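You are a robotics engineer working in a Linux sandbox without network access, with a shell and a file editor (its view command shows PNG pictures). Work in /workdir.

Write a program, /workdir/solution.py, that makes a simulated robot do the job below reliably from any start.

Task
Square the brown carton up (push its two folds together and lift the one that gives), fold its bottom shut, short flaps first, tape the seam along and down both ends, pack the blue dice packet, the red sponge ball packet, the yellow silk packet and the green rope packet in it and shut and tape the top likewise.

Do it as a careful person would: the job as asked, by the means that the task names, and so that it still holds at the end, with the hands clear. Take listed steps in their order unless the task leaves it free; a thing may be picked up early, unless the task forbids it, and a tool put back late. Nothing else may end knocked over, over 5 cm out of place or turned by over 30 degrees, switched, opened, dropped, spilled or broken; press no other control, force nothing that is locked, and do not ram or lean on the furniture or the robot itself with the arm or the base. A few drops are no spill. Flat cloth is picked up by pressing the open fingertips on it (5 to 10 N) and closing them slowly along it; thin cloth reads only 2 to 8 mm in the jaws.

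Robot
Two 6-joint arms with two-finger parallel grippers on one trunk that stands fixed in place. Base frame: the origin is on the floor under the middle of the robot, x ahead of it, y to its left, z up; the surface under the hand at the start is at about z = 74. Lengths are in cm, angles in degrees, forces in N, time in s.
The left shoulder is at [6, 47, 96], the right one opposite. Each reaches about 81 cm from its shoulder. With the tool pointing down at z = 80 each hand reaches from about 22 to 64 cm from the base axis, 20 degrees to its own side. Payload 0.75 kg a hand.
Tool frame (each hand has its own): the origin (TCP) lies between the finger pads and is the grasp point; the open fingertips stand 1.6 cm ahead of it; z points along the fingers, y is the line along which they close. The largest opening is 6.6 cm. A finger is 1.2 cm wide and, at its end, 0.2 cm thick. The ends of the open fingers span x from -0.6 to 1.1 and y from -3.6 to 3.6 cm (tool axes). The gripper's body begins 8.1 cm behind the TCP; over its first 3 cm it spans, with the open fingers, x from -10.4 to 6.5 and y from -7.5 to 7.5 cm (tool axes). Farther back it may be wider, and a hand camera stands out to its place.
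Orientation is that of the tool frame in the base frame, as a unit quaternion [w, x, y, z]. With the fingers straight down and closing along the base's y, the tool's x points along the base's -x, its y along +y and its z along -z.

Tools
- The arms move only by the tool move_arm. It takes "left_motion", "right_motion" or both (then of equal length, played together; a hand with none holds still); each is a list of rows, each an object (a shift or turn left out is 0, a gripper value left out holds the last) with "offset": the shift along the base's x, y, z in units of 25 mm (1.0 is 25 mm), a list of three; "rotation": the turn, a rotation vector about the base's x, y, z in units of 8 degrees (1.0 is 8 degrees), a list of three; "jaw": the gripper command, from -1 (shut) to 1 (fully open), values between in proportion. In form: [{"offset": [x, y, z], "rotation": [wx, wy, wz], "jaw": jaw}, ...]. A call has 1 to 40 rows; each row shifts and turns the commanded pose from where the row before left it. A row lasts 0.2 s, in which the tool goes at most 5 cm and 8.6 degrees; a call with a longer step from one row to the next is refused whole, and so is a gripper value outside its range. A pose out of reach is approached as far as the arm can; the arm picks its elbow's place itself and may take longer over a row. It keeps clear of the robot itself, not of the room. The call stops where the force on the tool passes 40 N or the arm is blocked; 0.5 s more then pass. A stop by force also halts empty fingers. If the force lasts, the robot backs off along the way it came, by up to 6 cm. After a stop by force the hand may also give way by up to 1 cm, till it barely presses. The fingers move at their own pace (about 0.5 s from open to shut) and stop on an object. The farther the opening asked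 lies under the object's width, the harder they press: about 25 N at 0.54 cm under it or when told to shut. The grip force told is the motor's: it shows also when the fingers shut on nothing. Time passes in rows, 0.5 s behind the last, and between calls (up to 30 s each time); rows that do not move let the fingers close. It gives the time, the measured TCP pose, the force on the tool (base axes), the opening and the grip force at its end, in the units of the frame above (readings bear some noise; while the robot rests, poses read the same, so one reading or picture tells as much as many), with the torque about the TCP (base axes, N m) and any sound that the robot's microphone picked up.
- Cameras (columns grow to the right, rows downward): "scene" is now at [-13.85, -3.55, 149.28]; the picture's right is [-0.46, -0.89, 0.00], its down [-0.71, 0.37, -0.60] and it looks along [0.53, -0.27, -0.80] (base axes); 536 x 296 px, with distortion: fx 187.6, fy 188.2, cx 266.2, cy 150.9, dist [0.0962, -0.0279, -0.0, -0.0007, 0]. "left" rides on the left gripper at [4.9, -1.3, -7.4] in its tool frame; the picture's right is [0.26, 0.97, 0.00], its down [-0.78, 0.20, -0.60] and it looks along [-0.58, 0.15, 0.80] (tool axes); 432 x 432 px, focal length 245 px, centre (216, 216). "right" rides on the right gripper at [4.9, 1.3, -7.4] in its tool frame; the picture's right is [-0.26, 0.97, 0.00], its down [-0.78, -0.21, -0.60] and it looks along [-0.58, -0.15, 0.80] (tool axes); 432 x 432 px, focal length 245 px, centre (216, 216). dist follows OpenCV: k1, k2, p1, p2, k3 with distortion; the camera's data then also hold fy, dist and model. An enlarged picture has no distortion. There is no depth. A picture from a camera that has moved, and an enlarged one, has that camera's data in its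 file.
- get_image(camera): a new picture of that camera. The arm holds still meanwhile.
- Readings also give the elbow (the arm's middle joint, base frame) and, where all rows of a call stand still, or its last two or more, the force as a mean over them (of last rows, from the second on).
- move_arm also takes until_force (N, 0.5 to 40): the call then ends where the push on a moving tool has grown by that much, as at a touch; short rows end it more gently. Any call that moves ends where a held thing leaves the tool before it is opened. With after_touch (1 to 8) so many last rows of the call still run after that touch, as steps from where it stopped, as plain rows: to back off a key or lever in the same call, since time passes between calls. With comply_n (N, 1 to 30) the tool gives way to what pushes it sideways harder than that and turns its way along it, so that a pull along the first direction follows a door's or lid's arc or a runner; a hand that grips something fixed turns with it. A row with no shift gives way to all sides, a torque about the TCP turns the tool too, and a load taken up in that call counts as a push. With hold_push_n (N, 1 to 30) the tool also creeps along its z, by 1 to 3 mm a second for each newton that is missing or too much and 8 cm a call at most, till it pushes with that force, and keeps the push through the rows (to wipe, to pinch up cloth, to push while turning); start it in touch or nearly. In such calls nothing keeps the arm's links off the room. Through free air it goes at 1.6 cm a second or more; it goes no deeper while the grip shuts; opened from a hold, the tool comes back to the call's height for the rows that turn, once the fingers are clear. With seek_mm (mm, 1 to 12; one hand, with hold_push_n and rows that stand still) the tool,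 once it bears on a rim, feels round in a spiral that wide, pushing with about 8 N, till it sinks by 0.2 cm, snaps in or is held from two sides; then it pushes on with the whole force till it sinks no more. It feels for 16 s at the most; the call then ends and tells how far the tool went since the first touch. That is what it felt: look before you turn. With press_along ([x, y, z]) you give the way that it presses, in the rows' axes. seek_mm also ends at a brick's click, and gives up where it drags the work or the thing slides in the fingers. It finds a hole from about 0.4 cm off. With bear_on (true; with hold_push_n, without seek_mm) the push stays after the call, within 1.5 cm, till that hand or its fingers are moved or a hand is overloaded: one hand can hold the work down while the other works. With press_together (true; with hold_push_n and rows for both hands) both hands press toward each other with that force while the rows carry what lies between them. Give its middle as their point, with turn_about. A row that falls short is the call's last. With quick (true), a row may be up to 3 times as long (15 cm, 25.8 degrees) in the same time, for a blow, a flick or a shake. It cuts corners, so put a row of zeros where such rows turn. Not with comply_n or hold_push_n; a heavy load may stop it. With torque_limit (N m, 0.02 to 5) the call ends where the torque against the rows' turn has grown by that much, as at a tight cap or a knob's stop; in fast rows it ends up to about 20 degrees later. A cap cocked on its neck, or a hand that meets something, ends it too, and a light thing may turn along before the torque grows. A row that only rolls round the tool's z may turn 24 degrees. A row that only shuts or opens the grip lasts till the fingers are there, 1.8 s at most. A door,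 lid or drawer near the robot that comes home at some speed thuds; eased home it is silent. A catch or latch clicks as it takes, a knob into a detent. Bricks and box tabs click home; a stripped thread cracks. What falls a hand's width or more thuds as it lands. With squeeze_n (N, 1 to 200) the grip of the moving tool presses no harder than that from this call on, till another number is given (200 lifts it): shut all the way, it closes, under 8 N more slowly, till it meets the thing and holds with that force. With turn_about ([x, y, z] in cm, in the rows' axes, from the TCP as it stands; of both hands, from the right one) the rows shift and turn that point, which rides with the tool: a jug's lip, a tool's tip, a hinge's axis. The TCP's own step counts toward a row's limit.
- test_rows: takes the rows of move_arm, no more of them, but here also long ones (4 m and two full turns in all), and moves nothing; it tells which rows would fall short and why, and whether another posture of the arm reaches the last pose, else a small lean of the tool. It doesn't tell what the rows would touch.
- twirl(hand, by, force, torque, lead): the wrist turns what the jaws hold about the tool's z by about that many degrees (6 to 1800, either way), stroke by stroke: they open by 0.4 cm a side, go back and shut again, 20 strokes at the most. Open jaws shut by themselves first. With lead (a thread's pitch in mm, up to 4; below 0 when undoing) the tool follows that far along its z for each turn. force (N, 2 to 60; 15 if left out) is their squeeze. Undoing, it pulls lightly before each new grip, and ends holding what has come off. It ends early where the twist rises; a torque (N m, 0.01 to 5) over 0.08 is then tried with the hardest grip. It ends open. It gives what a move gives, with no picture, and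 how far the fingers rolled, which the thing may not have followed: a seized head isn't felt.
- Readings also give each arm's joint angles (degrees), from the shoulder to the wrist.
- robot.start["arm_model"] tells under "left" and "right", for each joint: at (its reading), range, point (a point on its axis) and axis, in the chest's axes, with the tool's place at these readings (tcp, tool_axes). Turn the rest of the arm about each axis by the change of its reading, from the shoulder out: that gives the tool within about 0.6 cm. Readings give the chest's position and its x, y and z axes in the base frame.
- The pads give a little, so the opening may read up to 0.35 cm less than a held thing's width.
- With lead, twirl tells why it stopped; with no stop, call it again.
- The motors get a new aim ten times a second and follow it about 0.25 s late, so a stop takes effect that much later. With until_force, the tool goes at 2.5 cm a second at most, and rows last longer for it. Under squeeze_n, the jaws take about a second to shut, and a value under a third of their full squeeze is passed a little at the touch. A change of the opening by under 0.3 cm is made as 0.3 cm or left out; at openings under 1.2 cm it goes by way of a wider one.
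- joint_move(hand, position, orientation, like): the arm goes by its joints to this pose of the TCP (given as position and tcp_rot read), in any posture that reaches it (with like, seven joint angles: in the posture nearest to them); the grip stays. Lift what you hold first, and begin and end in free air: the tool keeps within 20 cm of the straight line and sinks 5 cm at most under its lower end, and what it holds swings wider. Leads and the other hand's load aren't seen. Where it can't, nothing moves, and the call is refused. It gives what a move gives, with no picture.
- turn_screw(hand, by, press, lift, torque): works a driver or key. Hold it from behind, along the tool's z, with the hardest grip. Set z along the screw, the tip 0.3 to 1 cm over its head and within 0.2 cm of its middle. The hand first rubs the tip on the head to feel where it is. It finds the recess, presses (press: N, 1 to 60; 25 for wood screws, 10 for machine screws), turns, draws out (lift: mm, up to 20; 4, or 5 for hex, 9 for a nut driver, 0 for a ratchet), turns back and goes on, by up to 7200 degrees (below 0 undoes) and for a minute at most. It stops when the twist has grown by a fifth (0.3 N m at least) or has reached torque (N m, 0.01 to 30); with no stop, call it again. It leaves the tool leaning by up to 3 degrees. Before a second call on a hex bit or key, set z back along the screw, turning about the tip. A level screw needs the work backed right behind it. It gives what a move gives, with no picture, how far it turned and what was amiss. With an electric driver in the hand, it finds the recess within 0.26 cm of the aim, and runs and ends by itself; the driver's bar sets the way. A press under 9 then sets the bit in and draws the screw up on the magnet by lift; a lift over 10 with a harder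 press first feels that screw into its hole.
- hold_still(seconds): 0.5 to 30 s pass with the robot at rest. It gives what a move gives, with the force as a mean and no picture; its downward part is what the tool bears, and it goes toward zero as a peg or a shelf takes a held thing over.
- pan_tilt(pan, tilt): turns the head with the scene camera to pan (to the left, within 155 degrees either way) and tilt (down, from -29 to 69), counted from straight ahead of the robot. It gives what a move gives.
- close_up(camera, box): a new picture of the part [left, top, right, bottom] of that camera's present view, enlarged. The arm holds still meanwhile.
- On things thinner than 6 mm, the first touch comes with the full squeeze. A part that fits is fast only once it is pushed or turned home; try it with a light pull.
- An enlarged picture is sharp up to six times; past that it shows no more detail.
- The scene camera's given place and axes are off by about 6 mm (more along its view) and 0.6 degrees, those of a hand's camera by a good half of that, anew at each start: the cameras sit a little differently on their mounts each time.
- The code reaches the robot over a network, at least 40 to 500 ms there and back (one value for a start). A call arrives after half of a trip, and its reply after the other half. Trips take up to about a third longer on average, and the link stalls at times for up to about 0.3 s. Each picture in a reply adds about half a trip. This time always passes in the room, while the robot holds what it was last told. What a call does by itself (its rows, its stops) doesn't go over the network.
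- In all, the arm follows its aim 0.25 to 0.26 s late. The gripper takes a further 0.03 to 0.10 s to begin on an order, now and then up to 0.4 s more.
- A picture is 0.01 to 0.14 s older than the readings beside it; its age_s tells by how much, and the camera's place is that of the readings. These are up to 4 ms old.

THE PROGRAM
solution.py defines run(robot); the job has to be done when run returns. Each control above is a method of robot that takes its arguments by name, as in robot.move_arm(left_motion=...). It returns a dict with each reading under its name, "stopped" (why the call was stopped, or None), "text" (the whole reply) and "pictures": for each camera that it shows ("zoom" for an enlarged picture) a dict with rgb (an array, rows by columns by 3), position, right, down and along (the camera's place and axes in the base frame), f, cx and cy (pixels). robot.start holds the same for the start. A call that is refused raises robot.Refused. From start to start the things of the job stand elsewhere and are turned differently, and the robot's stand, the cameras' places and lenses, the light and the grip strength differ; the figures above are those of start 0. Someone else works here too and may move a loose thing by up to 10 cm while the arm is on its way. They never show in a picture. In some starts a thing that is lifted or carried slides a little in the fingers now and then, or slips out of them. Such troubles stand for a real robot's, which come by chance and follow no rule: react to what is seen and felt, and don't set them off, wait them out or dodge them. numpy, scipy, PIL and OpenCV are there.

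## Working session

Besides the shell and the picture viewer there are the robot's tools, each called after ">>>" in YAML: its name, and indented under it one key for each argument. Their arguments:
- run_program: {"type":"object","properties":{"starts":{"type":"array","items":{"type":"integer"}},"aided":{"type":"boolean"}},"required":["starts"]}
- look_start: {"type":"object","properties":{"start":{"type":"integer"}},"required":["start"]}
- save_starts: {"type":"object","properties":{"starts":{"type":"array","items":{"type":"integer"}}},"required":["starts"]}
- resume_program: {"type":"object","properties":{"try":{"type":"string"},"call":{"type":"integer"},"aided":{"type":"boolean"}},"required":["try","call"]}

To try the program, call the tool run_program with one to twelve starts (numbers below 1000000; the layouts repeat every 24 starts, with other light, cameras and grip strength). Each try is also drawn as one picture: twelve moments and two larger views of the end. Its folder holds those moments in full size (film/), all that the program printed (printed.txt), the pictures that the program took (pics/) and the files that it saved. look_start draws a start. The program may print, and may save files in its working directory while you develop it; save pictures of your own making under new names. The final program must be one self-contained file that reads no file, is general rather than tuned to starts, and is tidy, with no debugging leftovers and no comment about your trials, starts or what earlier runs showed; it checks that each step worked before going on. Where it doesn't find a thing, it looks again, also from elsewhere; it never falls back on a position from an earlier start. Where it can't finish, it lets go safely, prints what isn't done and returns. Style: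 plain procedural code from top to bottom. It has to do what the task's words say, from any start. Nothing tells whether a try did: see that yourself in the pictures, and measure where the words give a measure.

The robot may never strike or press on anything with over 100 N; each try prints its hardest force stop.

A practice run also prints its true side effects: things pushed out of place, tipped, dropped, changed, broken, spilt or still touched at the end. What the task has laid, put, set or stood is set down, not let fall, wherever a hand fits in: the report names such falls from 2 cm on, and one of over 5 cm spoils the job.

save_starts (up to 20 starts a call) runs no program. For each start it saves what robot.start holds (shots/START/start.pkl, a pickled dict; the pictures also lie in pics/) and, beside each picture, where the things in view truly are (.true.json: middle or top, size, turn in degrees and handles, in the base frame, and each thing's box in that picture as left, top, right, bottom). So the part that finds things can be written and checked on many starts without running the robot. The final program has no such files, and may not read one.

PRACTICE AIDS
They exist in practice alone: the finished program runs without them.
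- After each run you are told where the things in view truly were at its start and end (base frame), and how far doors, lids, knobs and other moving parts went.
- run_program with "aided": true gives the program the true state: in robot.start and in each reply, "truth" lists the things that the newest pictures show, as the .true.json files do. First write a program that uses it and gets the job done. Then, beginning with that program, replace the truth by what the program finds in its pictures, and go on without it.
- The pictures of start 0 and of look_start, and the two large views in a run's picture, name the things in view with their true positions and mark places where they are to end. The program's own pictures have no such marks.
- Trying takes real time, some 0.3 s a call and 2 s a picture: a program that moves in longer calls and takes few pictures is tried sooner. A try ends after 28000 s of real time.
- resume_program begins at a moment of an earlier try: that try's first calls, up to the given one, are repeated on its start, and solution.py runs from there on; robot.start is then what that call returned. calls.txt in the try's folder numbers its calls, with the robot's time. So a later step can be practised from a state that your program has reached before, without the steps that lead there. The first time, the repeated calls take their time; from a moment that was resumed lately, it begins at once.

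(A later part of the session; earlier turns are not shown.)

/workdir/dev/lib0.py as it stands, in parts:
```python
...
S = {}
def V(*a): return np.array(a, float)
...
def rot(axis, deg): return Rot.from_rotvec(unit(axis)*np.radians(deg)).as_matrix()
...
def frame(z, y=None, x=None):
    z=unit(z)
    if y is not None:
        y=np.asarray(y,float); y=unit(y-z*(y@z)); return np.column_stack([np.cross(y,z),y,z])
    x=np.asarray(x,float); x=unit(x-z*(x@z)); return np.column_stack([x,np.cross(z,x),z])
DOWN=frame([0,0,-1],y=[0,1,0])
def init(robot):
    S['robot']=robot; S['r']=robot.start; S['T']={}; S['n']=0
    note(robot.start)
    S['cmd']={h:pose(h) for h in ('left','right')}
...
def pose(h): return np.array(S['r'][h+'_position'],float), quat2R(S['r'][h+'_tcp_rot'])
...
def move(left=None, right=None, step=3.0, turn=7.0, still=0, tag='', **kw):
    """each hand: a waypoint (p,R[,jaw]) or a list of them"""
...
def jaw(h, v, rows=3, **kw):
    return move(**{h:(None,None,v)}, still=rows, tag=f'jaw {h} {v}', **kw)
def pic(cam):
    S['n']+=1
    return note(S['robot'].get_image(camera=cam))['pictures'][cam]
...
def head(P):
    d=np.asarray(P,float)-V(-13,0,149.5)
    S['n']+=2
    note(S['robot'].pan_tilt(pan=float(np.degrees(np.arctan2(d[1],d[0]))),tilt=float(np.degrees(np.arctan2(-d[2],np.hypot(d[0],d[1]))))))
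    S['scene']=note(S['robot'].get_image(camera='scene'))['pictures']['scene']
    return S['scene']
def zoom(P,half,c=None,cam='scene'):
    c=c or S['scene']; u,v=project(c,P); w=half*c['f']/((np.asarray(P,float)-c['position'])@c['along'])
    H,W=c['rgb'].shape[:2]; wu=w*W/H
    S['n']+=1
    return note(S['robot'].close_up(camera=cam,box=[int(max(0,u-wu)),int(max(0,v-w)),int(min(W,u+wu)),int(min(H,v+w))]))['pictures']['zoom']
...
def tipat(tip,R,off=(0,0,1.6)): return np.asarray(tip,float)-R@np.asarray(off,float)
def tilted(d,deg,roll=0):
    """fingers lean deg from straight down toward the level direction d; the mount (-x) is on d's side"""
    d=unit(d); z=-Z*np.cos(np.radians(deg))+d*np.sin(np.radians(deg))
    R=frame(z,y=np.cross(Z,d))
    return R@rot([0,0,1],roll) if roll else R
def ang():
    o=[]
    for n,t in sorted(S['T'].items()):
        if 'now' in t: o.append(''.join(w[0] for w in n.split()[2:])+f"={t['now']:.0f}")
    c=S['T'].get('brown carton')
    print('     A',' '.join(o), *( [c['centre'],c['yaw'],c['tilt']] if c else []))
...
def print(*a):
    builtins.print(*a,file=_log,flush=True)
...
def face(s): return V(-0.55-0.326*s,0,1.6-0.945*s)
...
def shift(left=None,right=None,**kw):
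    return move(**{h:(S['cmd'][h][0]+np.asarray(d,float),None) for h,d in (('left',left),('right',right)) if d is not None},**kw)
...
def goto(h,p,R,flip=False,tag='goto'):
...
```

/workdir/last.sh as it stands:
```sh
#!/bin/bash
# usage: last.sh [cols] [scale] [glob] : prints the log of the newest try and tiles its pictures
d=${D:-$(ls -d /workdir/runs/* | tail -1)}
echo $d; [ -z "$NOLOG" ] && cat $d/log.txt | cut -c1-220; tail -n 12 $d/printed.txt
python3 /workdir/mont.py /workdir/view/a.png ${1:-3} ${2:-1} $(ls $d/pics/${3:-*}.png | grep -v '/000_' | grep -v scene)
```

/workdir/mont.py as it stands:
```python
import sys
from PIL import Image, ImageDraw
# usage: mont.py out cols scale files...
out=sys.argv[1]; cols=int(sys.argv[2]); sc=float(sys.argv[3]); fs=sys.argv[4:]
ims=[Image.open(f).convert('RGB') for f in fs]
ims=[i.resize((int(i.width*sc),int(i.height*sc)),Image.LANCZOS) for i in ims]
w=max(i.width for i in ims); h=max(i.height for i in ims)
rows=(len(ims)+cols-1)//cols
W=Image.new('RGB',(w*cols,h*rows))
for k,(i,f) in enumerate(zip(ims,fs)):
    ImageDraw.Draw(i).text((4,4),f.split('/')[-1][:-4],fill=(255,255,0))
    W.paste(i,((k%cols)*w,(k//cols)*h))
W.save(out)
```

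View /workdir/view/a.png

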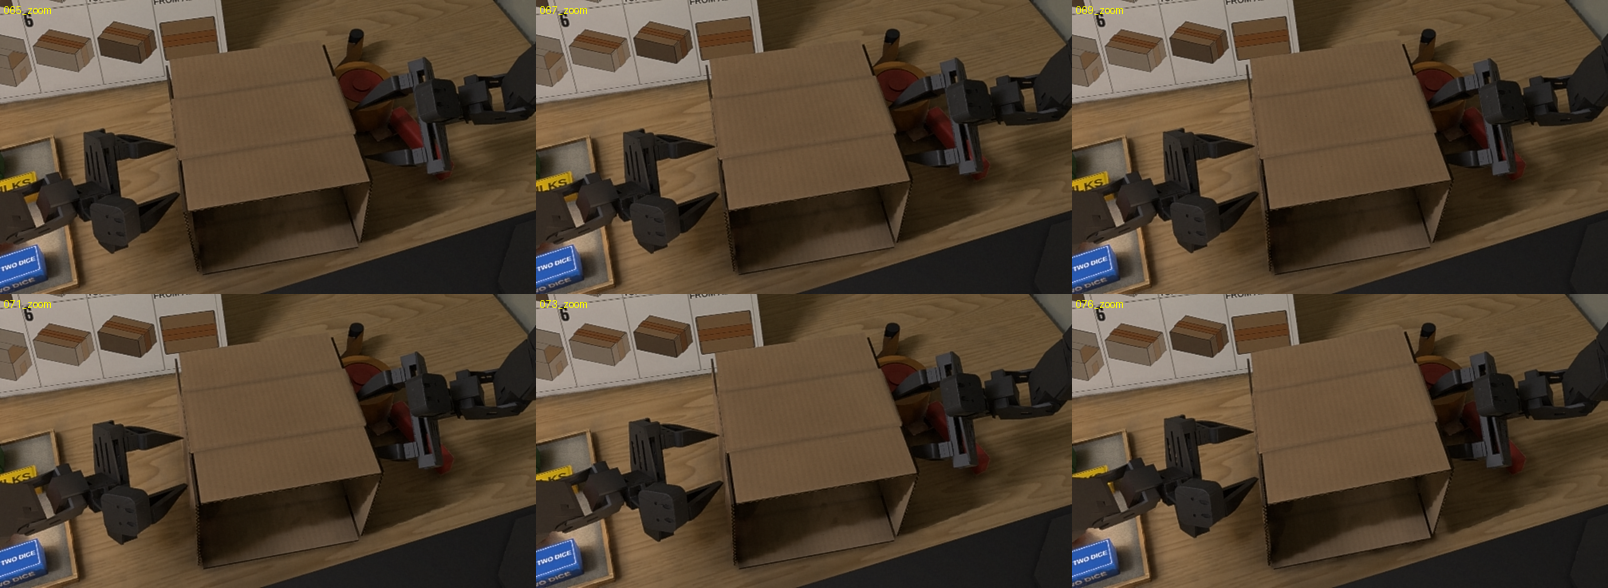

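```bash
cd /workdir; cat > dev/e13.py <<'E'
def run(robot):
    init(robot)
    c=S['T']['brown carton']; C=V(*c['centre']); C[2]=74
    u=rot(Z,c['yaw'])[:,0]; w=np.cross(Z,u)
    move(left=([25,40,110],DOWN),tag=None)
    head(C+7*u)
    def look(t=''): zoom(C+Z*2+u*7,21); ang()
    for t,j,d in ((0,1,w),(30,1,-w),(0,-1,w)):
        c=S['T']['brown carton']; C=V(*c['centre']); C[2]=74
        R=tilted(-u,t); p=tipat(C+u*8+Z*1.2,R,face(0))
        print('== tilt',t,'jaw',j)
        move(right=(p+Z*6,R,j),tag=None); move(right=(p+Z*1.2,R),tag=None)
        move(right=(p-Z*1.2,R),step=.5); look()
        shift(right=d*4,step=.7); look()
        shift(right=Z*7,tag=None)
    # close views of the fingertips
    R=frame([0,1,0],x=[0,0,-1]); goto('right',V(25,-10,115),R,flip=True); jaw('right',1,3,)
    p,R=pose('right'); head(p); zoom(p-R[:,2]*1,5); pic('right')
    move(right=(None,R@rot(Z,70)),tag=None); zoom(p-R[:,2]*1,5)
E
cat dev/lib0.py dev/e13.py > solution.py
```

```text
(no output)
```

>>> run_program:
  starts: [21]
  aided: true

```text
start 21: the program ran to its end; ended at 37 s after 32 calls; force stops 0; side effects: none; picture: runs/024_start21/film.png
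truly, at the start (base frame, cm): brown carton middle [37.4, -4.2, 74.2], turned -88.0 degrees; blue dice packet middle [34.2, 18.6, 76.0], turned -86.0 degrees; brown carton inside top [33.0, -4.3, 81.8], turned -88.0 degrees; red sponge ball packet middle [40.6, 24.2, 76.5], turned -91.0 degrees; yellow silk packet middle [47.3, 19.4, 75.8], turned -87.0 degrees; green rope packet middle [53.5, 23.5, 76.3], turned -92.0 degrees; brown carton left bottom flap middle [28.8, -1.0, 74.8], turned to 0.0 degrees (shut 90.0, open 0.0); brown carton front bottom flap middle [28.5, -4.5, 74.2], turned to 0.0 degrees (shut 90.0, open 0.0); stock tray middle [43.7, 21.3, 74.6], turned -89.0 degrees; brown carton left wall middle [37.3, -0.7, 74.8], turned to 2.0 degrees (shut 90.0, open 0.0); brown carton back bottom flap middle [29.1, -19.5, 75.1], turned to 0.0 degrees (shut 90.0, open 0.0); brown carton back wall middle [38.0, -19.2, 75.1], turned to 178.0 degrees (shut 90.0, open 0.0); brown carton left top flap middle [45.8, -0.4, 74.8], turned to 0.0 degrees (shut 90.0, open 0.0); brown carton front top flap middle [46.3, -3.9, 74.2], turned to 0.0 degrees (shut 90.0, open 0.0); brown carton back top flap middle [46.8, -18.8, 75.1], turned to 0.0 degrees (shut 90.0, open 0.0); red tape gun middle [44.3, -37.6, 76.9], turned 12.0 degrees
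truly, at the end (base frame, cm): brown carton middle [40.6, -2.3, 74.2], turned -86.0 degrees; blue dice packet middle [34.2, 18.6, 76.0], turned -86.0 degrees; brown carton inside top [36.1, -2.6, 81.8], turned -86.0 degrees; red sponge ball packet middle [40.6, 24.2, 76.5], turned -91.0 degrees; yellow silk packet middle [47.3, 19.4, 75.8], turned -87.0 degrees; green rope packet middle [53.5, 23.5, 76.3], turned -92.0 degrees; brown carton back bottom flap middle [32.7, -17.9, 75.1], turned to 0.0 degrees (shut 90.0, open 0.0); brown carton front bottom flap middle [31.7, -2.9, 74.2], turned to 0.1 degrees (shut 90.0, open 0.0); brown carton left bottom flap middle [31.9, 0.6, 74.8], turned to 0.0 degrees (shut 90.0, open 0.0); brown carton back wall middle [41.6, -17.3, 75.1], turned to 178.0 degrees (shut 90.0, open 0.0); brown carton left wall middle [40.3, 1.2, 74.8], turned to 2.0 degrees (shut 90.0, open 0.0); stock tray middle [43.7, 21.3, 74.6], turned -89.0 degrees
truly, parts that move: brown carton left bottom flap turns from 90 (shut) to 0 (open) degrees: 0 at the start, 0 to 0 on the way, 0 at the end; brown carton front bottom flap turns from 90 (shut) to 0 (open) degrees: 0 at the start, 0 to 0.1 on the way, 0.1 at the end; brown carton left wall turns from 90 (shut) to 0 (open) degrees: 2 at the start, 2 to 2 on the way, 2 at the end; brown carton back bottom flap turns from 90 (shut) to 0 (open) degrees: 0 at the start, 0 to 0 on the way, 0 at the end; brown carton back wall turns from 90 (shut) to 0 (open) degrees: 178 at the start, 178 to 178 on the way, 178 at the end; brown carton left top flap turns from 90 (shut) to 0 (open) degrees: 0 at the start, 0 to 0 on the way, 0 at the end; brown carton front top flap turns from 90 (shut) to 0 (open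) degrees: 0 at the start, 0 to 0.1 on the way, 0.1 at the end; brown carton back top flap turns from 90 (shut) to 0 (open) degrees: 0 at the start, 0 to 0 on the way, 0 at the end
```

```bash
cd /workdir; ./last.sh 3 1
```

```text
/workdir/runs/024_start21
== tilt 0 jaw 1
[6]  t=9.3 | r p[ 37.7 -12.8  76.9] e[ 0.  -0.   1.3] a1.5 F[-2.  -2.8 17.7] g6.53
     A bbf=0 btf=0 bw=178 fbf=0 ftf=0 lbf=0 ltf=0 lw=2 [37.5, -4.1, 74.2] -88.0 0
[8]  t=11.1 | r p[ 40.6 -11.7  76.9] e[-1.1  0.9  1.3] a1.8 F[-13.1  -7.   15.4] g6.5
     A bbf=0 btf=0 bw=178 fbf=0 ftf=0 lbf=0 ltf=0 lw=2 [40.1, -3.0, 74.2] -86.0 0
== tilt 30 jaw 1
[13]  t=16.5 | r p[ 40.6 -12.5  77. ] e[0.1 0.2 1.9] a1.7 F[-11.2 -10.2  23.4] g6.5
     A bbf=0 btf=0 bw=178 fbf=0 ftf=0 lbf=0 ltf=0 lw=2 [40.6, -2.9, 74.2] -86.0 0
[15]  t=18.3 | r p[ 38.4 -13.1  77.1] e[ 1.9 -0.1  1.9] a2.6 F[11.9  4.4 13.1] g6.55
     A bbf=0 btf=0 bw=178 fbf=0 ftf=0 lbf=0 ltf=0 lw=2 [38.7, -3.4, 74.2] -87.0 0
== tilt 0 jaw -1
[20]  t=23.7 | r p[ 38.  -12.2  76.8] e[-0.  -0.2  1.2] a1.3 F[-2.2 -3.4 16.6] g0.0
     A bbf=0 btf=0 bw=178 fbf=0 ftf=0 lbf=0 ltf=0 lw=2 [37.8, -3.4, 74.2] -87.0 0
[22]  t=25.6 | r p[ 40.9 -10.9  76.8] e[-1.1  1.   1.2] a1.6 F[-12.8  -7.2  15.5] g0.0
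     A bbf=0 btf=0 bw=178 fbf=0 ftf=0 lbf=0 ltf=0 lw=2 [40.6, -2.1, 74.2] -87.0 0
[25] goto t=29.9 | r p[ 25.3  -9.8 114.2] e[ 0.3  0.2 -0.8] a1.1 F[ 6.1  7.7 -0.6] g0.0
     q [ 42.  -14.3 128.  -70.9 -51.6  60.3] want [ 41.9 -15.3 127.9 -71.  -51.9  60.8]
[26] jaw right 1 t=32.5 | r p[ 25.2  -9.8 114.2] e[ 0.2  0.2 -0.8] a0.8 F[-1.5 -1.   0.8] g6.58
```

View /workdir/view/a.png

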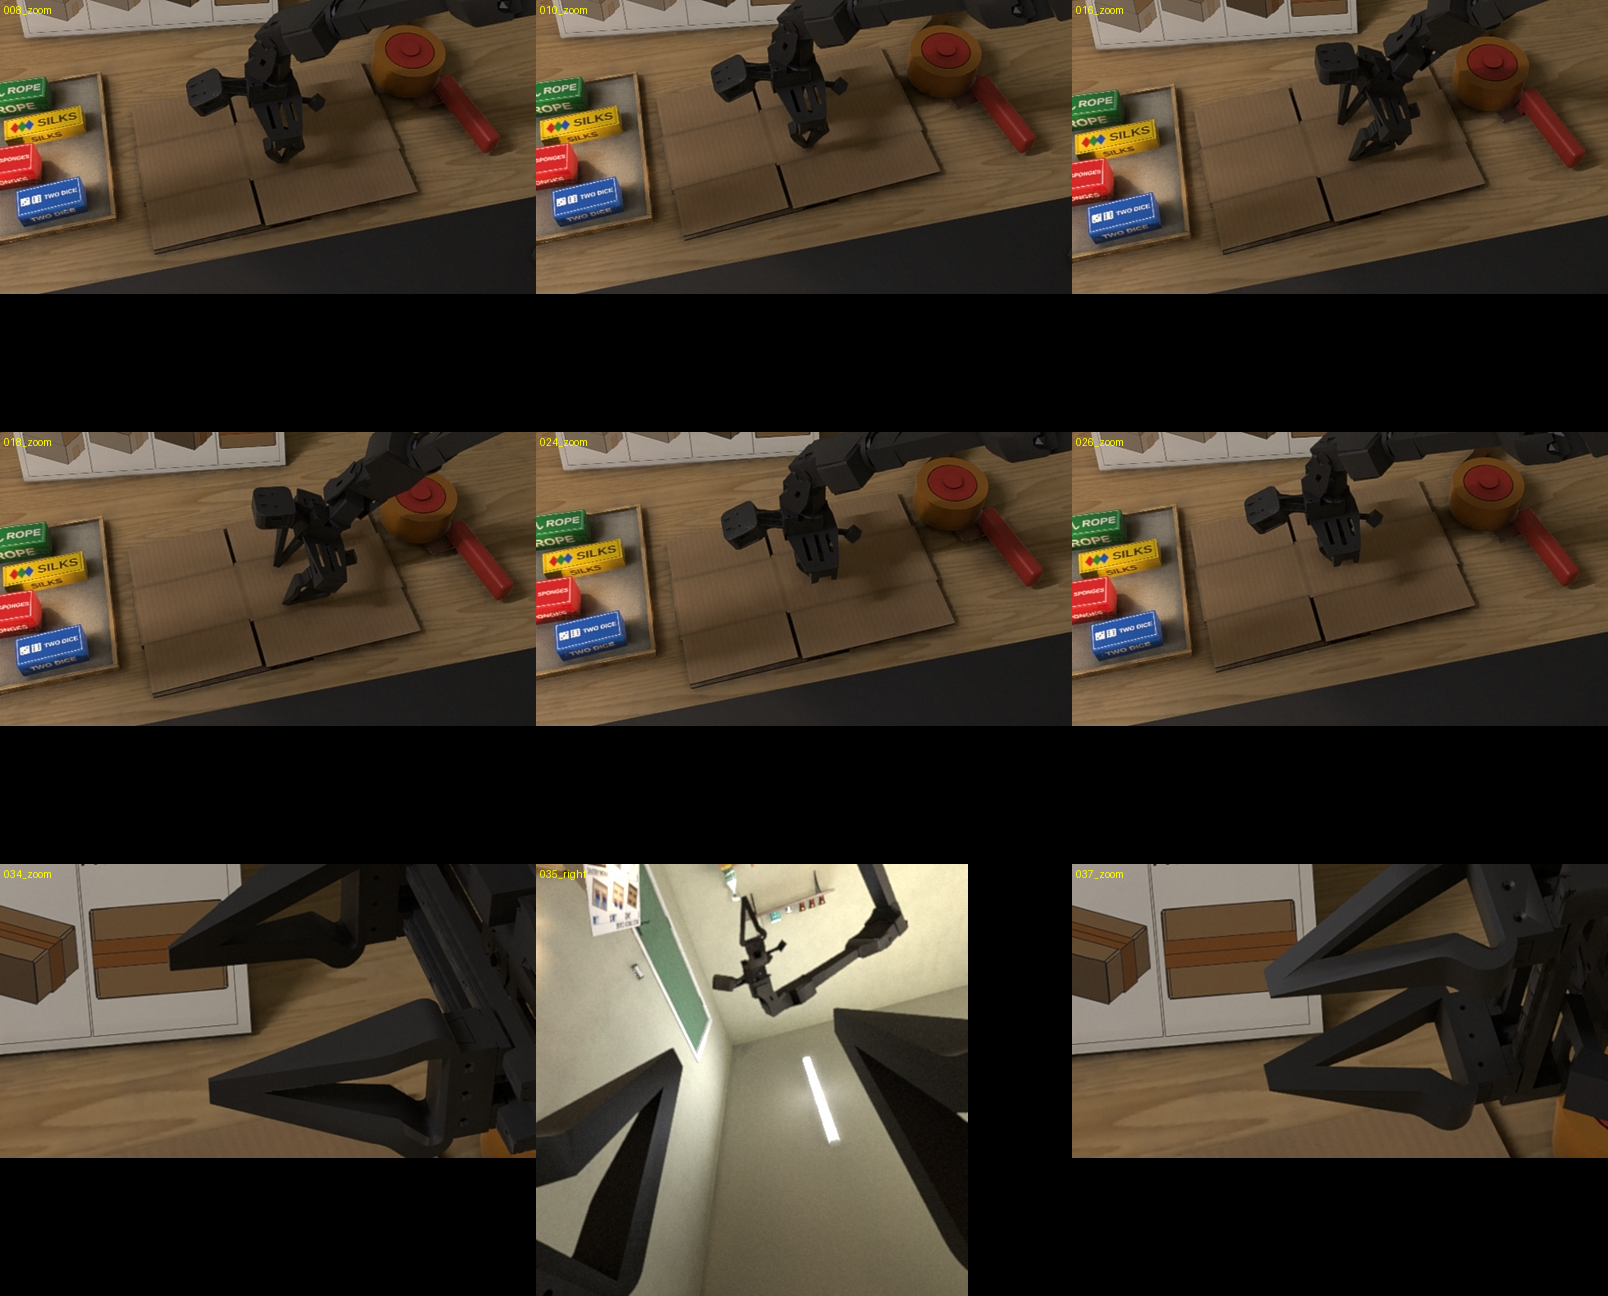

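```bash
cd /workdir; ls; ls dev; cat dev/lib0.py
```

```text
dev
last.sh
log.txt
mont.py
pics
runs
shots
solution.py
start0
view
e1.py
e10.py
e11.py
e12.py
e13.py
e2.py
e3.py
e4.py
e5.py
e6.py
e7.py
e8.py
e9.py
kin.py
lay.py
lib0.py
log.txt
s1.py
s2.py
viz.py
import numpy as np, json, pickle
from scipy.spatial.transform import Rotation as Rot
np.set_printoptions(precision=1, suppress=True, linewidth=200)
S = {}
def V(*a): return np.array(a, float)
def unit(v): v=np.asarray(v,float); return v/np.linalg.norm(v)
def rot(axis, deg): return Rot.from_rotvec(unit(axis)*np.radians(deg)).as_matrix()
def quat2R(q): return Rot.from_quat([q[1],q[2],q[3],q[0]]).as_matrix()
def R2quat(R): q=Rot.from_matrix(R).as_quat(); return [float(q[3]),float(q[0]),float(q[1]),float(q[2])]
def rotvec(R): return np.degrees(Rot.from_matrix(R).as_rotvec())
def frame(z, y=None, x=None):
    z=unit(z)
    if y is not None:
        y=np.asarray(y,float); y=unit(y-z*(y@z)); return np.column_stack([np.cross(y,z),y,z])
    x=np.asarray(x,float); x=unit(x-z*(x@z)); return np.column_stack([x,np.cross(z,x),z])
DOWN=frame([0,0,-1],y=[0,1,0])
def init(robot):
    S['robot']=robot; S['r']=robot.start; S['T']={}; S['n']=0
    note(robot.start)
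    S['cmd']={h:pose(h) for h in ('left','right')}
def note(r):
    if 'left_position' in r: S['r']=r
    for t in r.get('truth') or []: S['T'][t['name']]=t
    return r
def pose(h): return np.array(S['r'][h+'_position'],float), quat2R(S['r'][h+'_tcp_rot'])
def force(h): return np.array(S['r'][h+'_wrist_force'],float)
def show(tag='',hands=('left','right')):
    r=S['r']; s=f"[{S['n']}] {tag} t={r['time_s']}"
    for h in hands:
        p,R=pose(h); cp,cR=S['cmd'][h]
        s+=f" | {h[0]} p{p} e{p-cp} a{np.linalg.norm(rotvec(R@cR.T)):.1f} F{force(h)} g{r[h+'_finger_gap']}"
    if r.get('stopped'): s+=' STOP '+str(r['stopped'])[11:62]
    print(s)
def rows_for(start, wps, counts):
    rows=[]; p0,R0=start
    for (p1,R1,jaw),n in zip(wps,counts):
        d=(p1-p0)/n/2.5; w=rotvec(R1@R0.T)/n/8
        for i in range(n):
            row={'offset':[float(v) for v in d],'rotation':[float(v) for v in w]}
            if jaw is not None: row['jaw']=float(jaw)
            rows.append(row)
        p0,R0=p1,R1
    return rows
def move(left=None, right=None, step=3.0, turn=7.0, still=0, tag='', **kw):
    """each hand: a waypoint (p,R[,jaw]) or a list of them"""
    plan={}
    for h,w in (('left',left),('right',right)):
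        if w is None: continue
        if isinstance(w,tuple): w=[w]
        p0,R0=S['cmd'][h]; out=[]
        for x in w:
            p=p0 if x[0] is None else np.array(x[0],float); R=R0 if len(x)<2 or x[1] is None else x[1]
            out.append((p,R,x[2] if len(x)>2 else None)); p0,R0=p,R
        plan[h]=out
    m=max(len(w) for w in plan.values())
    counts=[1]*m
    for h,w in plan.items():
        while len(w)<m: w.append(w[-1])
        p0,R0=S['cmd'][h]
        for i,(p,R,j) in enumerate(w):
            counts[i]=max(counts[i],int(np.ceil(np.linalg.norm(p-p0)/step-1e-6)),int(np.ceil(np.linalg.norm(rotvec(R@R0.T))/turn-1e-6))); p0,R0=p,R
    rows={h:rows_for(S['cmd'][h],w,counts)+[{'offset':[0,0,0]}]*still for h,w in plan.items()}
    N=sum(counts)+still
    for a in range(0,N,40):
        r=note(S['robot'].move_arm(**{h+'_motion':x[a:a+40] for h,x in rows.items()},**kw)); S['n']+=1
        if r['stopped']: break
    for h,w in plan.items():
        S['cmd'][h]=pose(h) if r['stopped'] or h+' hand out of reach' in r['text'] else (w[-1][0],w[-1][1])
    if tag is None: return r
    show(tag,list(plan))
    extra=[l for l in r['text'].split('\n') if not l.startswith(('time_s','left_','right_','chest','head','left joints','right joints','stops so far','stopped in'))]
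    if extra: print('     >>',' / '.join(extra))
    return r
def jaw(h, v, rows=3, **kw):
    return move(**{h:(None,None,v)}, still=rows, tag=f'jaw {h} {v}', **kw)
def pic(cam):
    S['n']+=1
    return note(S['robot'].get_image(camera=cam))['pictures'][cam]
def project(c,P):
    d=np.asarray(P,float)-c['position']; z=d@c['along']
    x=(d@c['right'])/z; y=(d@c['down'])/z
    if 'dist' in c:
        k1,k2,p1,p2,k3=c['dist']; r2=x*x+y*y; g=1+k1*r2+k2*r2*r2+k3*r2**3
        x,y=x*g+2*p1*x*y+p2*(r2+2*x*x), y*g+p1*(r2+2*y*y)+2*p2*x*y
    return np.stack([c['cx']+c['f']*x, c['cy']+c.get('fy',c['f'])*y],-1)
def head(P):
    d=np.asarray(P,float)-V(-13,0,149.5)
    S['n']+=2
    note(S['robot'].pan_tilt(pan=float(np.degrees(np.arctan2(d[1],d[0]))),tilt=float(np.degrees(np.arctan2(-d[2],np.hypot(d[0],d[1]))))))
    S['scene']=note(S['robot'].get_image(camera='scene'))['pictures']['scene']
    return S['scene']
def zoom(P,half,c=None,cam='scene'):
    c=c or S['scene']; u,v=project(c,P); w=half*c['f']/((np.asarray(P,float)-c['position'])@c['along'])
    H,W=c['rgb'].shape[:2]; wu=w*W/H
    S['n']+=1
    return note(S['robot'].close_up(camera=cam,box=[int(max(0,u-wu)),int(max(0,v-w)),int(min(W,u+wu)),int(min(H,v+w))]))['pictures']['zoom']
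CAM={'left':(V(4.9,-1.3,-7.4),np.column_stack([unit([.26,.97,0]),unit([-.78,.20,-.60]),unit([-.58,.15,.80])])),
     'right':(V(4.9,1.3,-7.4),np.column_stack([unit([-.26,.97,0]),unit([-.78,-.21,-.60]),unit([-.58,-.15,.80])]))}
def tr(*names):
    for n,t in S['T'].items():
        if any(k in n for k in names):
            print('     T',n.replace('brown carton','bc'),t.get('centre',t.get('top')),*[f'{k}={t[k]}' for k in ('yaw','tilt','now') if k in t])
Z=V(0,0,1)
def tipat(tip,R,off=(0,0,1.6)): return np.asarray(tip,float)-R@np.asarray(off,float)
def tilted(d,deg,roll=0):
    """fingers lean deg from straight down toward the level direction d; the mount (-x) is on d's side"""
    d=unit(d); z=-Z*np.cos(np.radians(deg))+d*np.sin(np.radians(deg))
    R=frame(z,y=np.cross(Z,d))
    return R@rot([0,0,1],roll) if roll else R
def ang():
    o=[]
    for n,t in sorted(S['T'].items()):
        if 'now' in t: o.append(''.join(w[0] for w in n.split()[2:])+f"={t['now']:.0f}")
    c=S['T'].get('brown carton')
    print('     A',' '.join(o), *( [c['centre'],c['yaw'],c['tilt']] if c else []))
import builtins
_log=open('log.txt','w')
def print(*a):
    builtins.print(*a,file=_log,flush=True)
SH={'left':V(6,47,96),'right':V(6,-47,96)}
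def ik(h,p,R,flip=False):
    """joint angles (right-arm signs) and wrist distance"""
    w=np.asarray(p,float)-R[:,2]*19.97-SH[h]
    q0=np.degrees(np.arctan2(w[1],w[0])); r=np.hypot(w[0],w[1]); d=np.hypot(r,w[2])
    a,b=np.hypot(5.96,30),30.0; off=np.degrees(np.arctan2(5.96,30))
    dd=min(d,a+b-1e-6)
    e=np.degrees(np.arccos((dd*dd-a*a-b*b)/(2*a*b)))
    q1=np.degrees(np.arctan2(r,w[2]))-np.degrees(np.arccos((a*a+dd*dd-b*b)/(2*a*dd)))-off
    q3=e+off
    M=(rot(Z,q0)@rot([0,1,0],q1+q3)).T@R
    q5=np.degrees(np.arccos(np.clip(M[2,2],-1,1))); q4=np.degrees(np.arctan2(M[1,2],M[0,2])); q6=np.degrees(np.arctan2(M[2,1],-M[2,0]))
    if flip: q5=-q5; q4=(q4+360)%360-180; q6=(q6+360)%360-180
    return V(q0,q1,q3,q4,q5,q6),d
def joints(h):
    q=np.array(S['r'][h+'_joint angles'])[[0,1,3,4,5,6]]
    return q*(V(-1,1,1,-1,1,-1) if h=='left' else 1)
def sind(a): return np.sin(np.radians(a))
def cosd(a): return np.cos(np.radians(a))
def face(s): return V(-0.55-0.326*s,0,1.6-0.945*s)
def touch(h,goal,n=14,step=.4):
    last=None
    for k in range(7):
        r=move(**{h:(goal,None)},step=step,until_force=n,tag=None)
        p=pose(h)[0]
        if not r['stopped']: return False
        if last is not None and np.linalg.norm(p-last)<.15: return True
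        last=p
    return True
def shift(left=None,right=None,**kw):
    return move(**{h:(S['cmd'][h][0]+np.asarray(d,float),None) for h,d in (('left',left),('right',right)) if d is not None},**kw)
def ylean(d,t,xdir):
    return frame(-Z*cosd(t)+unit(d)*sind(t),x=xdir)
def ck(name):
    pickle.dump({k:v for k,v in S.items() if k not in('robot','r')},open(f'ck_{name}.pkl','wb')); print(f'#### ck {name} at call',S['n'])
def resume(robot,run,name):
    import glob
    S.update(pickle.load(open(glob.glob(f'/workdir/runs/{run:03d}_*/ck_{name}.pkl')[0],'rb'))); S['robot']=robot; S['r']=robot.start
    if 'left_position' not in robot.start: print('no readings')
    note(robot.start)
def wait(s):
    S['n']+=1; note(S['robot'].hold_still(seconds=s))
def settle(tol=.25,tries=3,**goal):
    """goal: hand=(p,R): corrects the command until the readings are there"""
    for k in range(tries):
        fix={}
        for h,(p,R) in goal.items():
            q,Q=pose(h)
            if np.linalg.norm(p-q)>tol or np.linalg.norm(rotvec(R@Q.T))>1.5:
                fix[h]=(S['cmd'][h][0]+.8*(p-q),Rot.from_rotvec(np.radians(.8*rotvec(R@Q.T))).as_matrix()@S['cmd'][h][1])
        if not fix: return
        move(**fix,tag=None)
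def goto(h,p,R,flip=False,tag='goto'):
    q,d=ik(h,p,R,flip); q=q*(V(-1,1,1,-1,1,-1) if h=='left' else 1)
    like=[float(v) for v in (q[0],q[1],0,q[2],q[3],q[4],q[5])]
    S['n']+=1
    r=note(S['robot'].joint_move(hand=h,position=[float(v) for v in p],orientation=R2quat(R),like=like))
    S['cmd'][h]=(np.array(p,float),R)
    if tag is not None: show(tag,[h]); print('     q',joints(h),'want',ik(h,p,R,flip)[0])
    return r
```

```bash
cd /workdir; cat dev/s1.py; echo ------; cat dev/s2.py; echo -----; cat dev/e5.py; echo ----; cat last.sh; cat dev/lay.py; python3 dev/lay.py
```

```text
def square(C,u,slide=8,dbg=True):
    w=np.cross(Z,u); FL=C-11*u; FR=C+26*u
    def look(t=''):
        if dbg: zoom(C+Z*7+u*7,21); ang()
    def RL(t): return ylean(u,t,-w)
    ol=V(0,0.2*np.sign(RL(32)[:,1]@u),1.6)
    RR=tilted(-u,0)
    pl=tipat(FL-1.0*u+Z*.4,RL(32),ol); pr=tipat(FR+1.3*u+Z*.3,RR,face(0))
    move(left=(pl+Z*9,RL(32),-1),right=(pr+Z*9,RR,1),tag=None)
    head(C+7*u)
    move(left=(pl+Z*1.5,RL(32)),right=(pr+Z*1.0,RR),tag=None)
    touch('left',pl-Z*1.5,12); touch('right',pr-Z*1.5,20)
    pl=pose('left')[0]; pr=pose('right')[0]
    move(left=(pl+u*2.2-Z*.2,RL(32)),right=(pr-u*3.6,RR),step=.5)
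    L=pose('left')[0]+pose('left')[1]@ol; Rt=pose('right')[0]+pose('right')[1]@face(0)
    print('span',np.linalg.norm(L-Rt))
    L0=pl+RL(32)@ol+u*2.2-Z*.2; R0=pr+RR@face(0)-u*3.6
    def both(a,s,ease,down,tr,tl=32,h=0,**kw):
        R=tilted(-u,tr)
        tipR=R0+u*(15*cosd(a)-15+s+ease)+Z*(15*sind(a)-.5-down)
        tipL=L0+u*(s+h/np.tan(np.radians(a)))+Z*h
        return move(left=(tipat(tipL,RL(tl),ol),RL(tl)),right=(tipat(tipR,R,face(0)),R),tag=str(a),**kw)
    both(13,0,0,0,0,step=.4,still=6); look()
    both(28,0,0,0,0,step=.5); look()
    both(45,.3*slide,.5,.5,-3,step=.7); 
    both(60,.65*slide,.8,1.2,-8,step=.7); look()
    both(76,slide,1.0,2.2,-15,34,step=.7); look()
    both(78,slide,1.0,2.5,-18,45,3,step=.7,turn=3); look()
    both(85,slide,1.0,2.8,-20,58,6,step=.7,turn=3); look()
    both(100,slide,1.0,2.8,-20,58,6,step=.7,turn=3); look()
    ck('held')
    shift(left=-u*7+Z*3,step=1); shift(left=-u*8+Z*10,tag=None); look()
    def arc(a,ease,down,tr=-20,**kw):
        R=tilted(-u,tr); tipR=R0+u*(15*cosd(a)-15+slide+ease)+Z*(15*sind(a)-.5-down)
        return move(right=(tipat(tipR,R,face(0)),R),tag=str(a),step=.8,**kw)
    for a,e,d in ((112,1.3,2.5),(124,1.6,2.0),(136,2,1.6),(147,2,1.4)): arc(a,e,d); look()
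    for a,e,d in ((130,3.5,.5),(110,4,.3),(90,5,0)): arc(a,e,d)
    look()
    shift(right=u*4+Z*8,tag=None); wait(5); look()
    ck('square')
def run(robot):
    init(robot)
    c=S['T']['brown carton']; C=V(*c['centre']); C[2]=74
    square(C,rot(Z,c['yaw'])[:,0])
------
def rowlist(steps): return [{'offset':[float(v) for v in np.asarray(d)/2.5],'rotation':[float(v) for v in np.asarray(w)/8]} for d,w in steps]
def raw(tag='',**kw):
    r=note(S['robot'].move_arm(**kw)); S['n']+=1
    hs=[h for h in('left','right') if h+'_motion' in kw]
    for h in hs: S['cmd'][h]=pose(h)
    show(tag,hs)
    extra=[l for l in r['text'].split('\n') if not l.startswith(('time_s','left_','right_','chest','head','left joints','right joints','stops so far','stopped in'))]
    if extra: print('     >>',' / '.join(extra))
    return r
def roll(M,u,corners,az,grip,goal=None,cone=33,dbg=True):
    """M: middle of the wall band; corners: outline (far, up) about M; turns the near side up"""
    w=np.cross(Z,u); ax=-u
    def look(t=''):
        if dbg: zoom(M+Z*5,23); ang()
    P=M+w*grip[0]+Z*grip[1]
    tool={}
    for h,s,a in (('left',1,az[0]),('right',-1,az[1])):
        up=rot(ax,a)@Z
        z=s*u*cosd(cone)-up*sind(cone); R=frame(z,x=-up); tool[h]=(P-s*u*11.35,R,s)
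    def at(h,back,lift=0):
        c,R,s=tool[h]; return (tipat(c-s*u*back+Z*lift,R,face(0)),R,1)
    for h in tool: goto(h,*at(h,5,12)[:2],flip=True)
    move(left=(None,None,1),right=(None,None,1),tag=None)
    move(left=at('left',2.5),right=at('right',2.5))
    settle(left=at('left',2.0)[:2],right=at('right',2.0)[:2]); show('settled'); head(M); look()
    shift(left=u*2.6,right=-u*2.6,step=.6,tag='close'); look()
    steps=[]; z0=M[2]
    def low(a): return max(-(rot(ax,a)@(w*c[0]+Z*c[1]))[2] for c in corners)
    A=np.linspace(0,90,13)
    steps+= [(np.zeros(3),np.zeros(3))]*6
    steps+= [(Z*1.25,np.zeros(3))]*2
    for a,b in zip(A[:-1],A[1:]):
        steps.append((Z*(low(b)-low(a))+(0 if goal is None else (goal-M)*V(1,1,0)/12),ax*(b-a)))
    steps+= [(-Z*.7,np.zeros(3))]*4
    about=M-pose('right')[0]
    raw('roll',left_motion=rowlist(steps),right_motion=rowlist(steps),hold_push_n=8,press_together=True,turn_about=[float(v) for v in about]); look()
    shift(left=-u*5,right=u*5,step=1,tag='open'); look()
    shift(left=Z*12-u*3,right=Z*12+u*3,tag=None); look()
def run(robot):
    resume(robot,20,'square')
    c=S['T']['brown carton']; u=rot(Z,c['yaw'])[:,0]; M=V(*c['centre'][:2],81.85)
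    roll(M,u,[(a,b) for a in(-12.5,12.5) for b in(-7.85,7.85)],(-55,-30),(0,1.5),goal=V(40,-15,0))
    ck('stood')
-----
def run(robot):
    init(robot)
    g=S['T']['red tape gun']; G=V(*g['centre']); RG=rot(Z,g['yaw']); gx,gy=RG[:,0],RG[:,1]
    Hd=G+RG@V(-10.5,-1.8,0)
    R=tilted(gx,0)
    move(left=([30,35,108],DOWN), right=(Hd+Z*14,R))
    head(G+Z*10); 
    move(right=(Hd-R[:,2]*5,R))
    move(right=(Hd+R[:,2]*0.9,R),step=1)
    jaw('right',-1,6); tr('gun'); print(S['r']['right_finger_force'])
    T=G+gx*15; T[2]=74
    for a in (20,40,55):
        move(right=(T+rot(gy,a)@(Hd-T),R),step=1.5,still=2); zoom(G+Z*10,20); tr('gun')
    p=S['cmd']['right'][0]
    move(right=(p+Z*5,R),step=1,still=5); zoom(G+Z*14,20); tr('gun');pic('right')
    for a in (15,30,45):
        move(right=(p+Z*7,tilted(gx,a)),step=1,turn=3,still=5); zoom(G+Z*14,20); tr('gun');pic('right')
----
#!/bin/bash
# usage: last.sh [cols] [scale] [glob] : prints the log of the newest try and tiles its pictures
d=${D:-$(ls -d /workdir/runs/* | tail -1)}
echo $d; [ -z "$NOLOG" ] && cat $d/log.txt | cut -c1-220; tail -n 12 $d/printed.txt
python3 /workdir/mont.py /workdir/view/a.png ${1:-3} ${2:-1} $(ls $d/pics/${3:-*}.png | grep -v '/000_' | grep -v scene)
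import json,glob,numpy as np
def truth(s):
    T={}
    for f in glob.glob(f'/workdir/shots/{s}/pics/*.true.json'):
        for t in json.load(open(f))['things']: T[t['name']]=t
    return T
def carton(T):
    if 'brown carton' in T:
        c=T['brown carton']; return np.array(c['centre'][:2]),c['yaw']
    t=T['brown carton back wall']; a=np.array(t['axis'][:2]); u=np.array([-a[1],a[0]]); 
    return np.array(t['centre'][:2])-15*u, np.degrees(np.arctan2(u[1],u[0]))
if __name__=='__main__':
  for s in range(24):
    T=truth(s)
    try: C,y=carton(T)
    except Exception as e: print(s,'none',list(T)); continue
    u=np.array([np.cos(np.radians(y)),np.sin(np.radians(y))]); FL=C-11*u; FR=C+26*u
    g=T.get('red tape gun',{}); tr=T.get('stock tray',{})
    pk=[t for n,t in T.items() if 'packet' in n]
    def corners(t):
        a=np.radians(t['yaw']); x=np.array([np.cos(a),np.sin(a)]); yy=np.array([-x[1],x[0]])
        return [np.array(t['centre'][:2])+i*x*t['size'][0]/2+j*yy*t['size'][1]/2 for i in(-1,1) for j in(-1,1)]
    dp=min((FL-c)@u for t in pk for c in corners(t)) if pk else -1
    print(s,'C',C.round(),round(y),'FL',FL.round(),'dL %.0f'%np.hypot(*(FL-[6,47])),'azL %.0f'%np.degrees(np.arctan2(*(FL-[6,47])[::-1])),'FR',FR.round(),'dR %.0f'%np.hypot(*(FR-[6,-47])),'pk %.0f'%dp,'gun',np.round(g.get('centre',[0,0])[:2]),g.get('yaw'),'tray',np.round(tr.get('centre',[0,0])[:2]),tr.get('yaw'))
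0 C [ 41. -26.] -71 FL [ 38. -16.] dL 70 azL -63 FR [ 50. -51.] dR 44 pk 10 gun [ 48. -57.] 7.0 tray [41.  6.] -99.0
1 C [ 44. -14.] -91 FL [44. -3.] dL 62 azL -53 FR [ 43. -40.] dR 38 pk 7 gun [ 54. -47.] 3.0 tray [50. 16.] 1.0
2 C [49. -2.] -88 FL [49.  9.] dL 57 azL -41 FR [ 50. -27.] dR 48 pk 8 gun [0 0] None tray [50. 24.] -85.0
3 C [ 43. -12.] -89 FL [43. -1.] dL 61 azL -52 FR [ 44. -38.] dR 39 pk 8 gun [ 51. -48.] 29.0 tray [48. 16.] 102.0
4 C [ 35. -14.] -7 FL [ 24. -13.] dL 63 azL -73 FR [ 61. -18.] dR 62 pk -29 gun [ 44. -44.] 17.0 tray [48. 14.] 0.0
5 C [47. -9.] -96 FL [48.  2.] dL 62 azL -47 FR [ 45. -35.] dR 40 pk 9 gun [0 0] None tray [50. 18.] -96.0
6 C [ 45. -10.] -117 FL [50. -1.] dL 65 azL -47 FR [ 33. -34.] dR 31 pk 4 gun [ 51. -43.] 8.0 tray [44. 20.] 175.0
7 C [ 43. -17.] -90 FL [43. -6.] dL 65 azL -55 FR [ 43. -43.] dR 37 pk 9 gun [0 0] None tray [49. 10.] 89.0
8 C [ 39. -13.] -72 FL [35. -2.] dL 57 azL -59 FR [ 47. -38.] dR 42 pk 7 gun [ 48. -50.] 11.0 tray [40. 16.] -97.0
9 C [ 48. -22.] -90 FL [ 48. -11.] dL 72 azL -54 FR [ 48. -48.] dR 42 pk 5 gun [ 56. -58.] 10.0 tray [0 0] None
10 C [ 48. -25.] -85 FL [ 47. -14.] dL 74 azL -56 FR [ 50. -51.] dR 44 pk 13 gun [0 0] None tray [56.  8.] -94.0
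11 C [44. -9.] -76 FL [42.  2.] dL 58 azL -52 FR [ 51. -34.] dR 47 pk 5 gun [0 0] None tray [52. 18.] 77.0
12 C [ 52. -21.] -102 FL [ 54. -10.] dL 75 azL -50 FR [ 47. -47.] dR 41 pk 7 gun [0 0] None tray [0 0] None
13 C [ 40. -16.] -116 FL [44. -6.] dL 65 azL -54 FR [ 28. -39.] dR 24 pk 2 gun [ 48. -46.] 9.0 tray [39. 13.] 105.0
14 C [ 41. -16.] -104 FL [44. -5.] dL 64 azL -54 FR [ 35. -41.] dR 29 pk 14 gun [0 0] None tray [0 0] None
15 C [ 39. -14.] 16 FL [ 29. -17.] dL 68 azL -71 FR [64. -7.] dR 70 pk -38 gun [ 48. -48.] 16.0 tray [44. 17.] -97.0
16 C [ 46. -17.] -57 FL [40. -8.] dL 64 azL -59 FR [ 60. -39.] dR 54 pk 4 gun [ 52. -51.] 10.0 tray [44. 10.] -87.0
17 C [ 38. -18.] -62 FL [33. -8.] dL 62 azL -64 FR [ 50. -41.] dR 44 pk 3 gun [ 48. -54.] 5.0 tray [43. 10.] 102.0
18 C [44. -9.] -97 FL [45.  2.] dL 60 azL -49 FR [ 41. -35.] dR 37 pk 9 gun [0 0] None tray [50. 21.] 102.0
19 C [ 44. -25.] -111 FL [ 48. -14.] dL 75 azL -55 FR [ 35. -49.] dR 29 pk 11 gun [ 51. -58.] 11.0 tray [37. 14.] -3.0
20 C [ 39. -12.] -90 FL [39. -1.] dL 58 azL -55 FR [ 39. -38.] dR 35 pk 7 gun [ 43. -49.] 13.0 tray [40. 14.] -90.0
21 C [37. -4.] -88 FL [37.  7.] dL 51 azL -52 FR [ 38. -30.] dR 36 pk 7 gun [ 44. -38.] 12.0 tray [44. 21.] -89.0
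22 C [ 38. -12.] -90 FL [38. -1.] dL 58 azL -56 FR [ 38. -38.] dR 33 pk 11 gun [0 0] None tray [39. 18.] -90.0
23 C [42. -8.] -88 FL [41.  3.] dL 56 azL -51 FR [ 43. -34.] dR 39 pk 7 gun [ 49. -41.] 22.0 tray [45. 19.] -91.0
```

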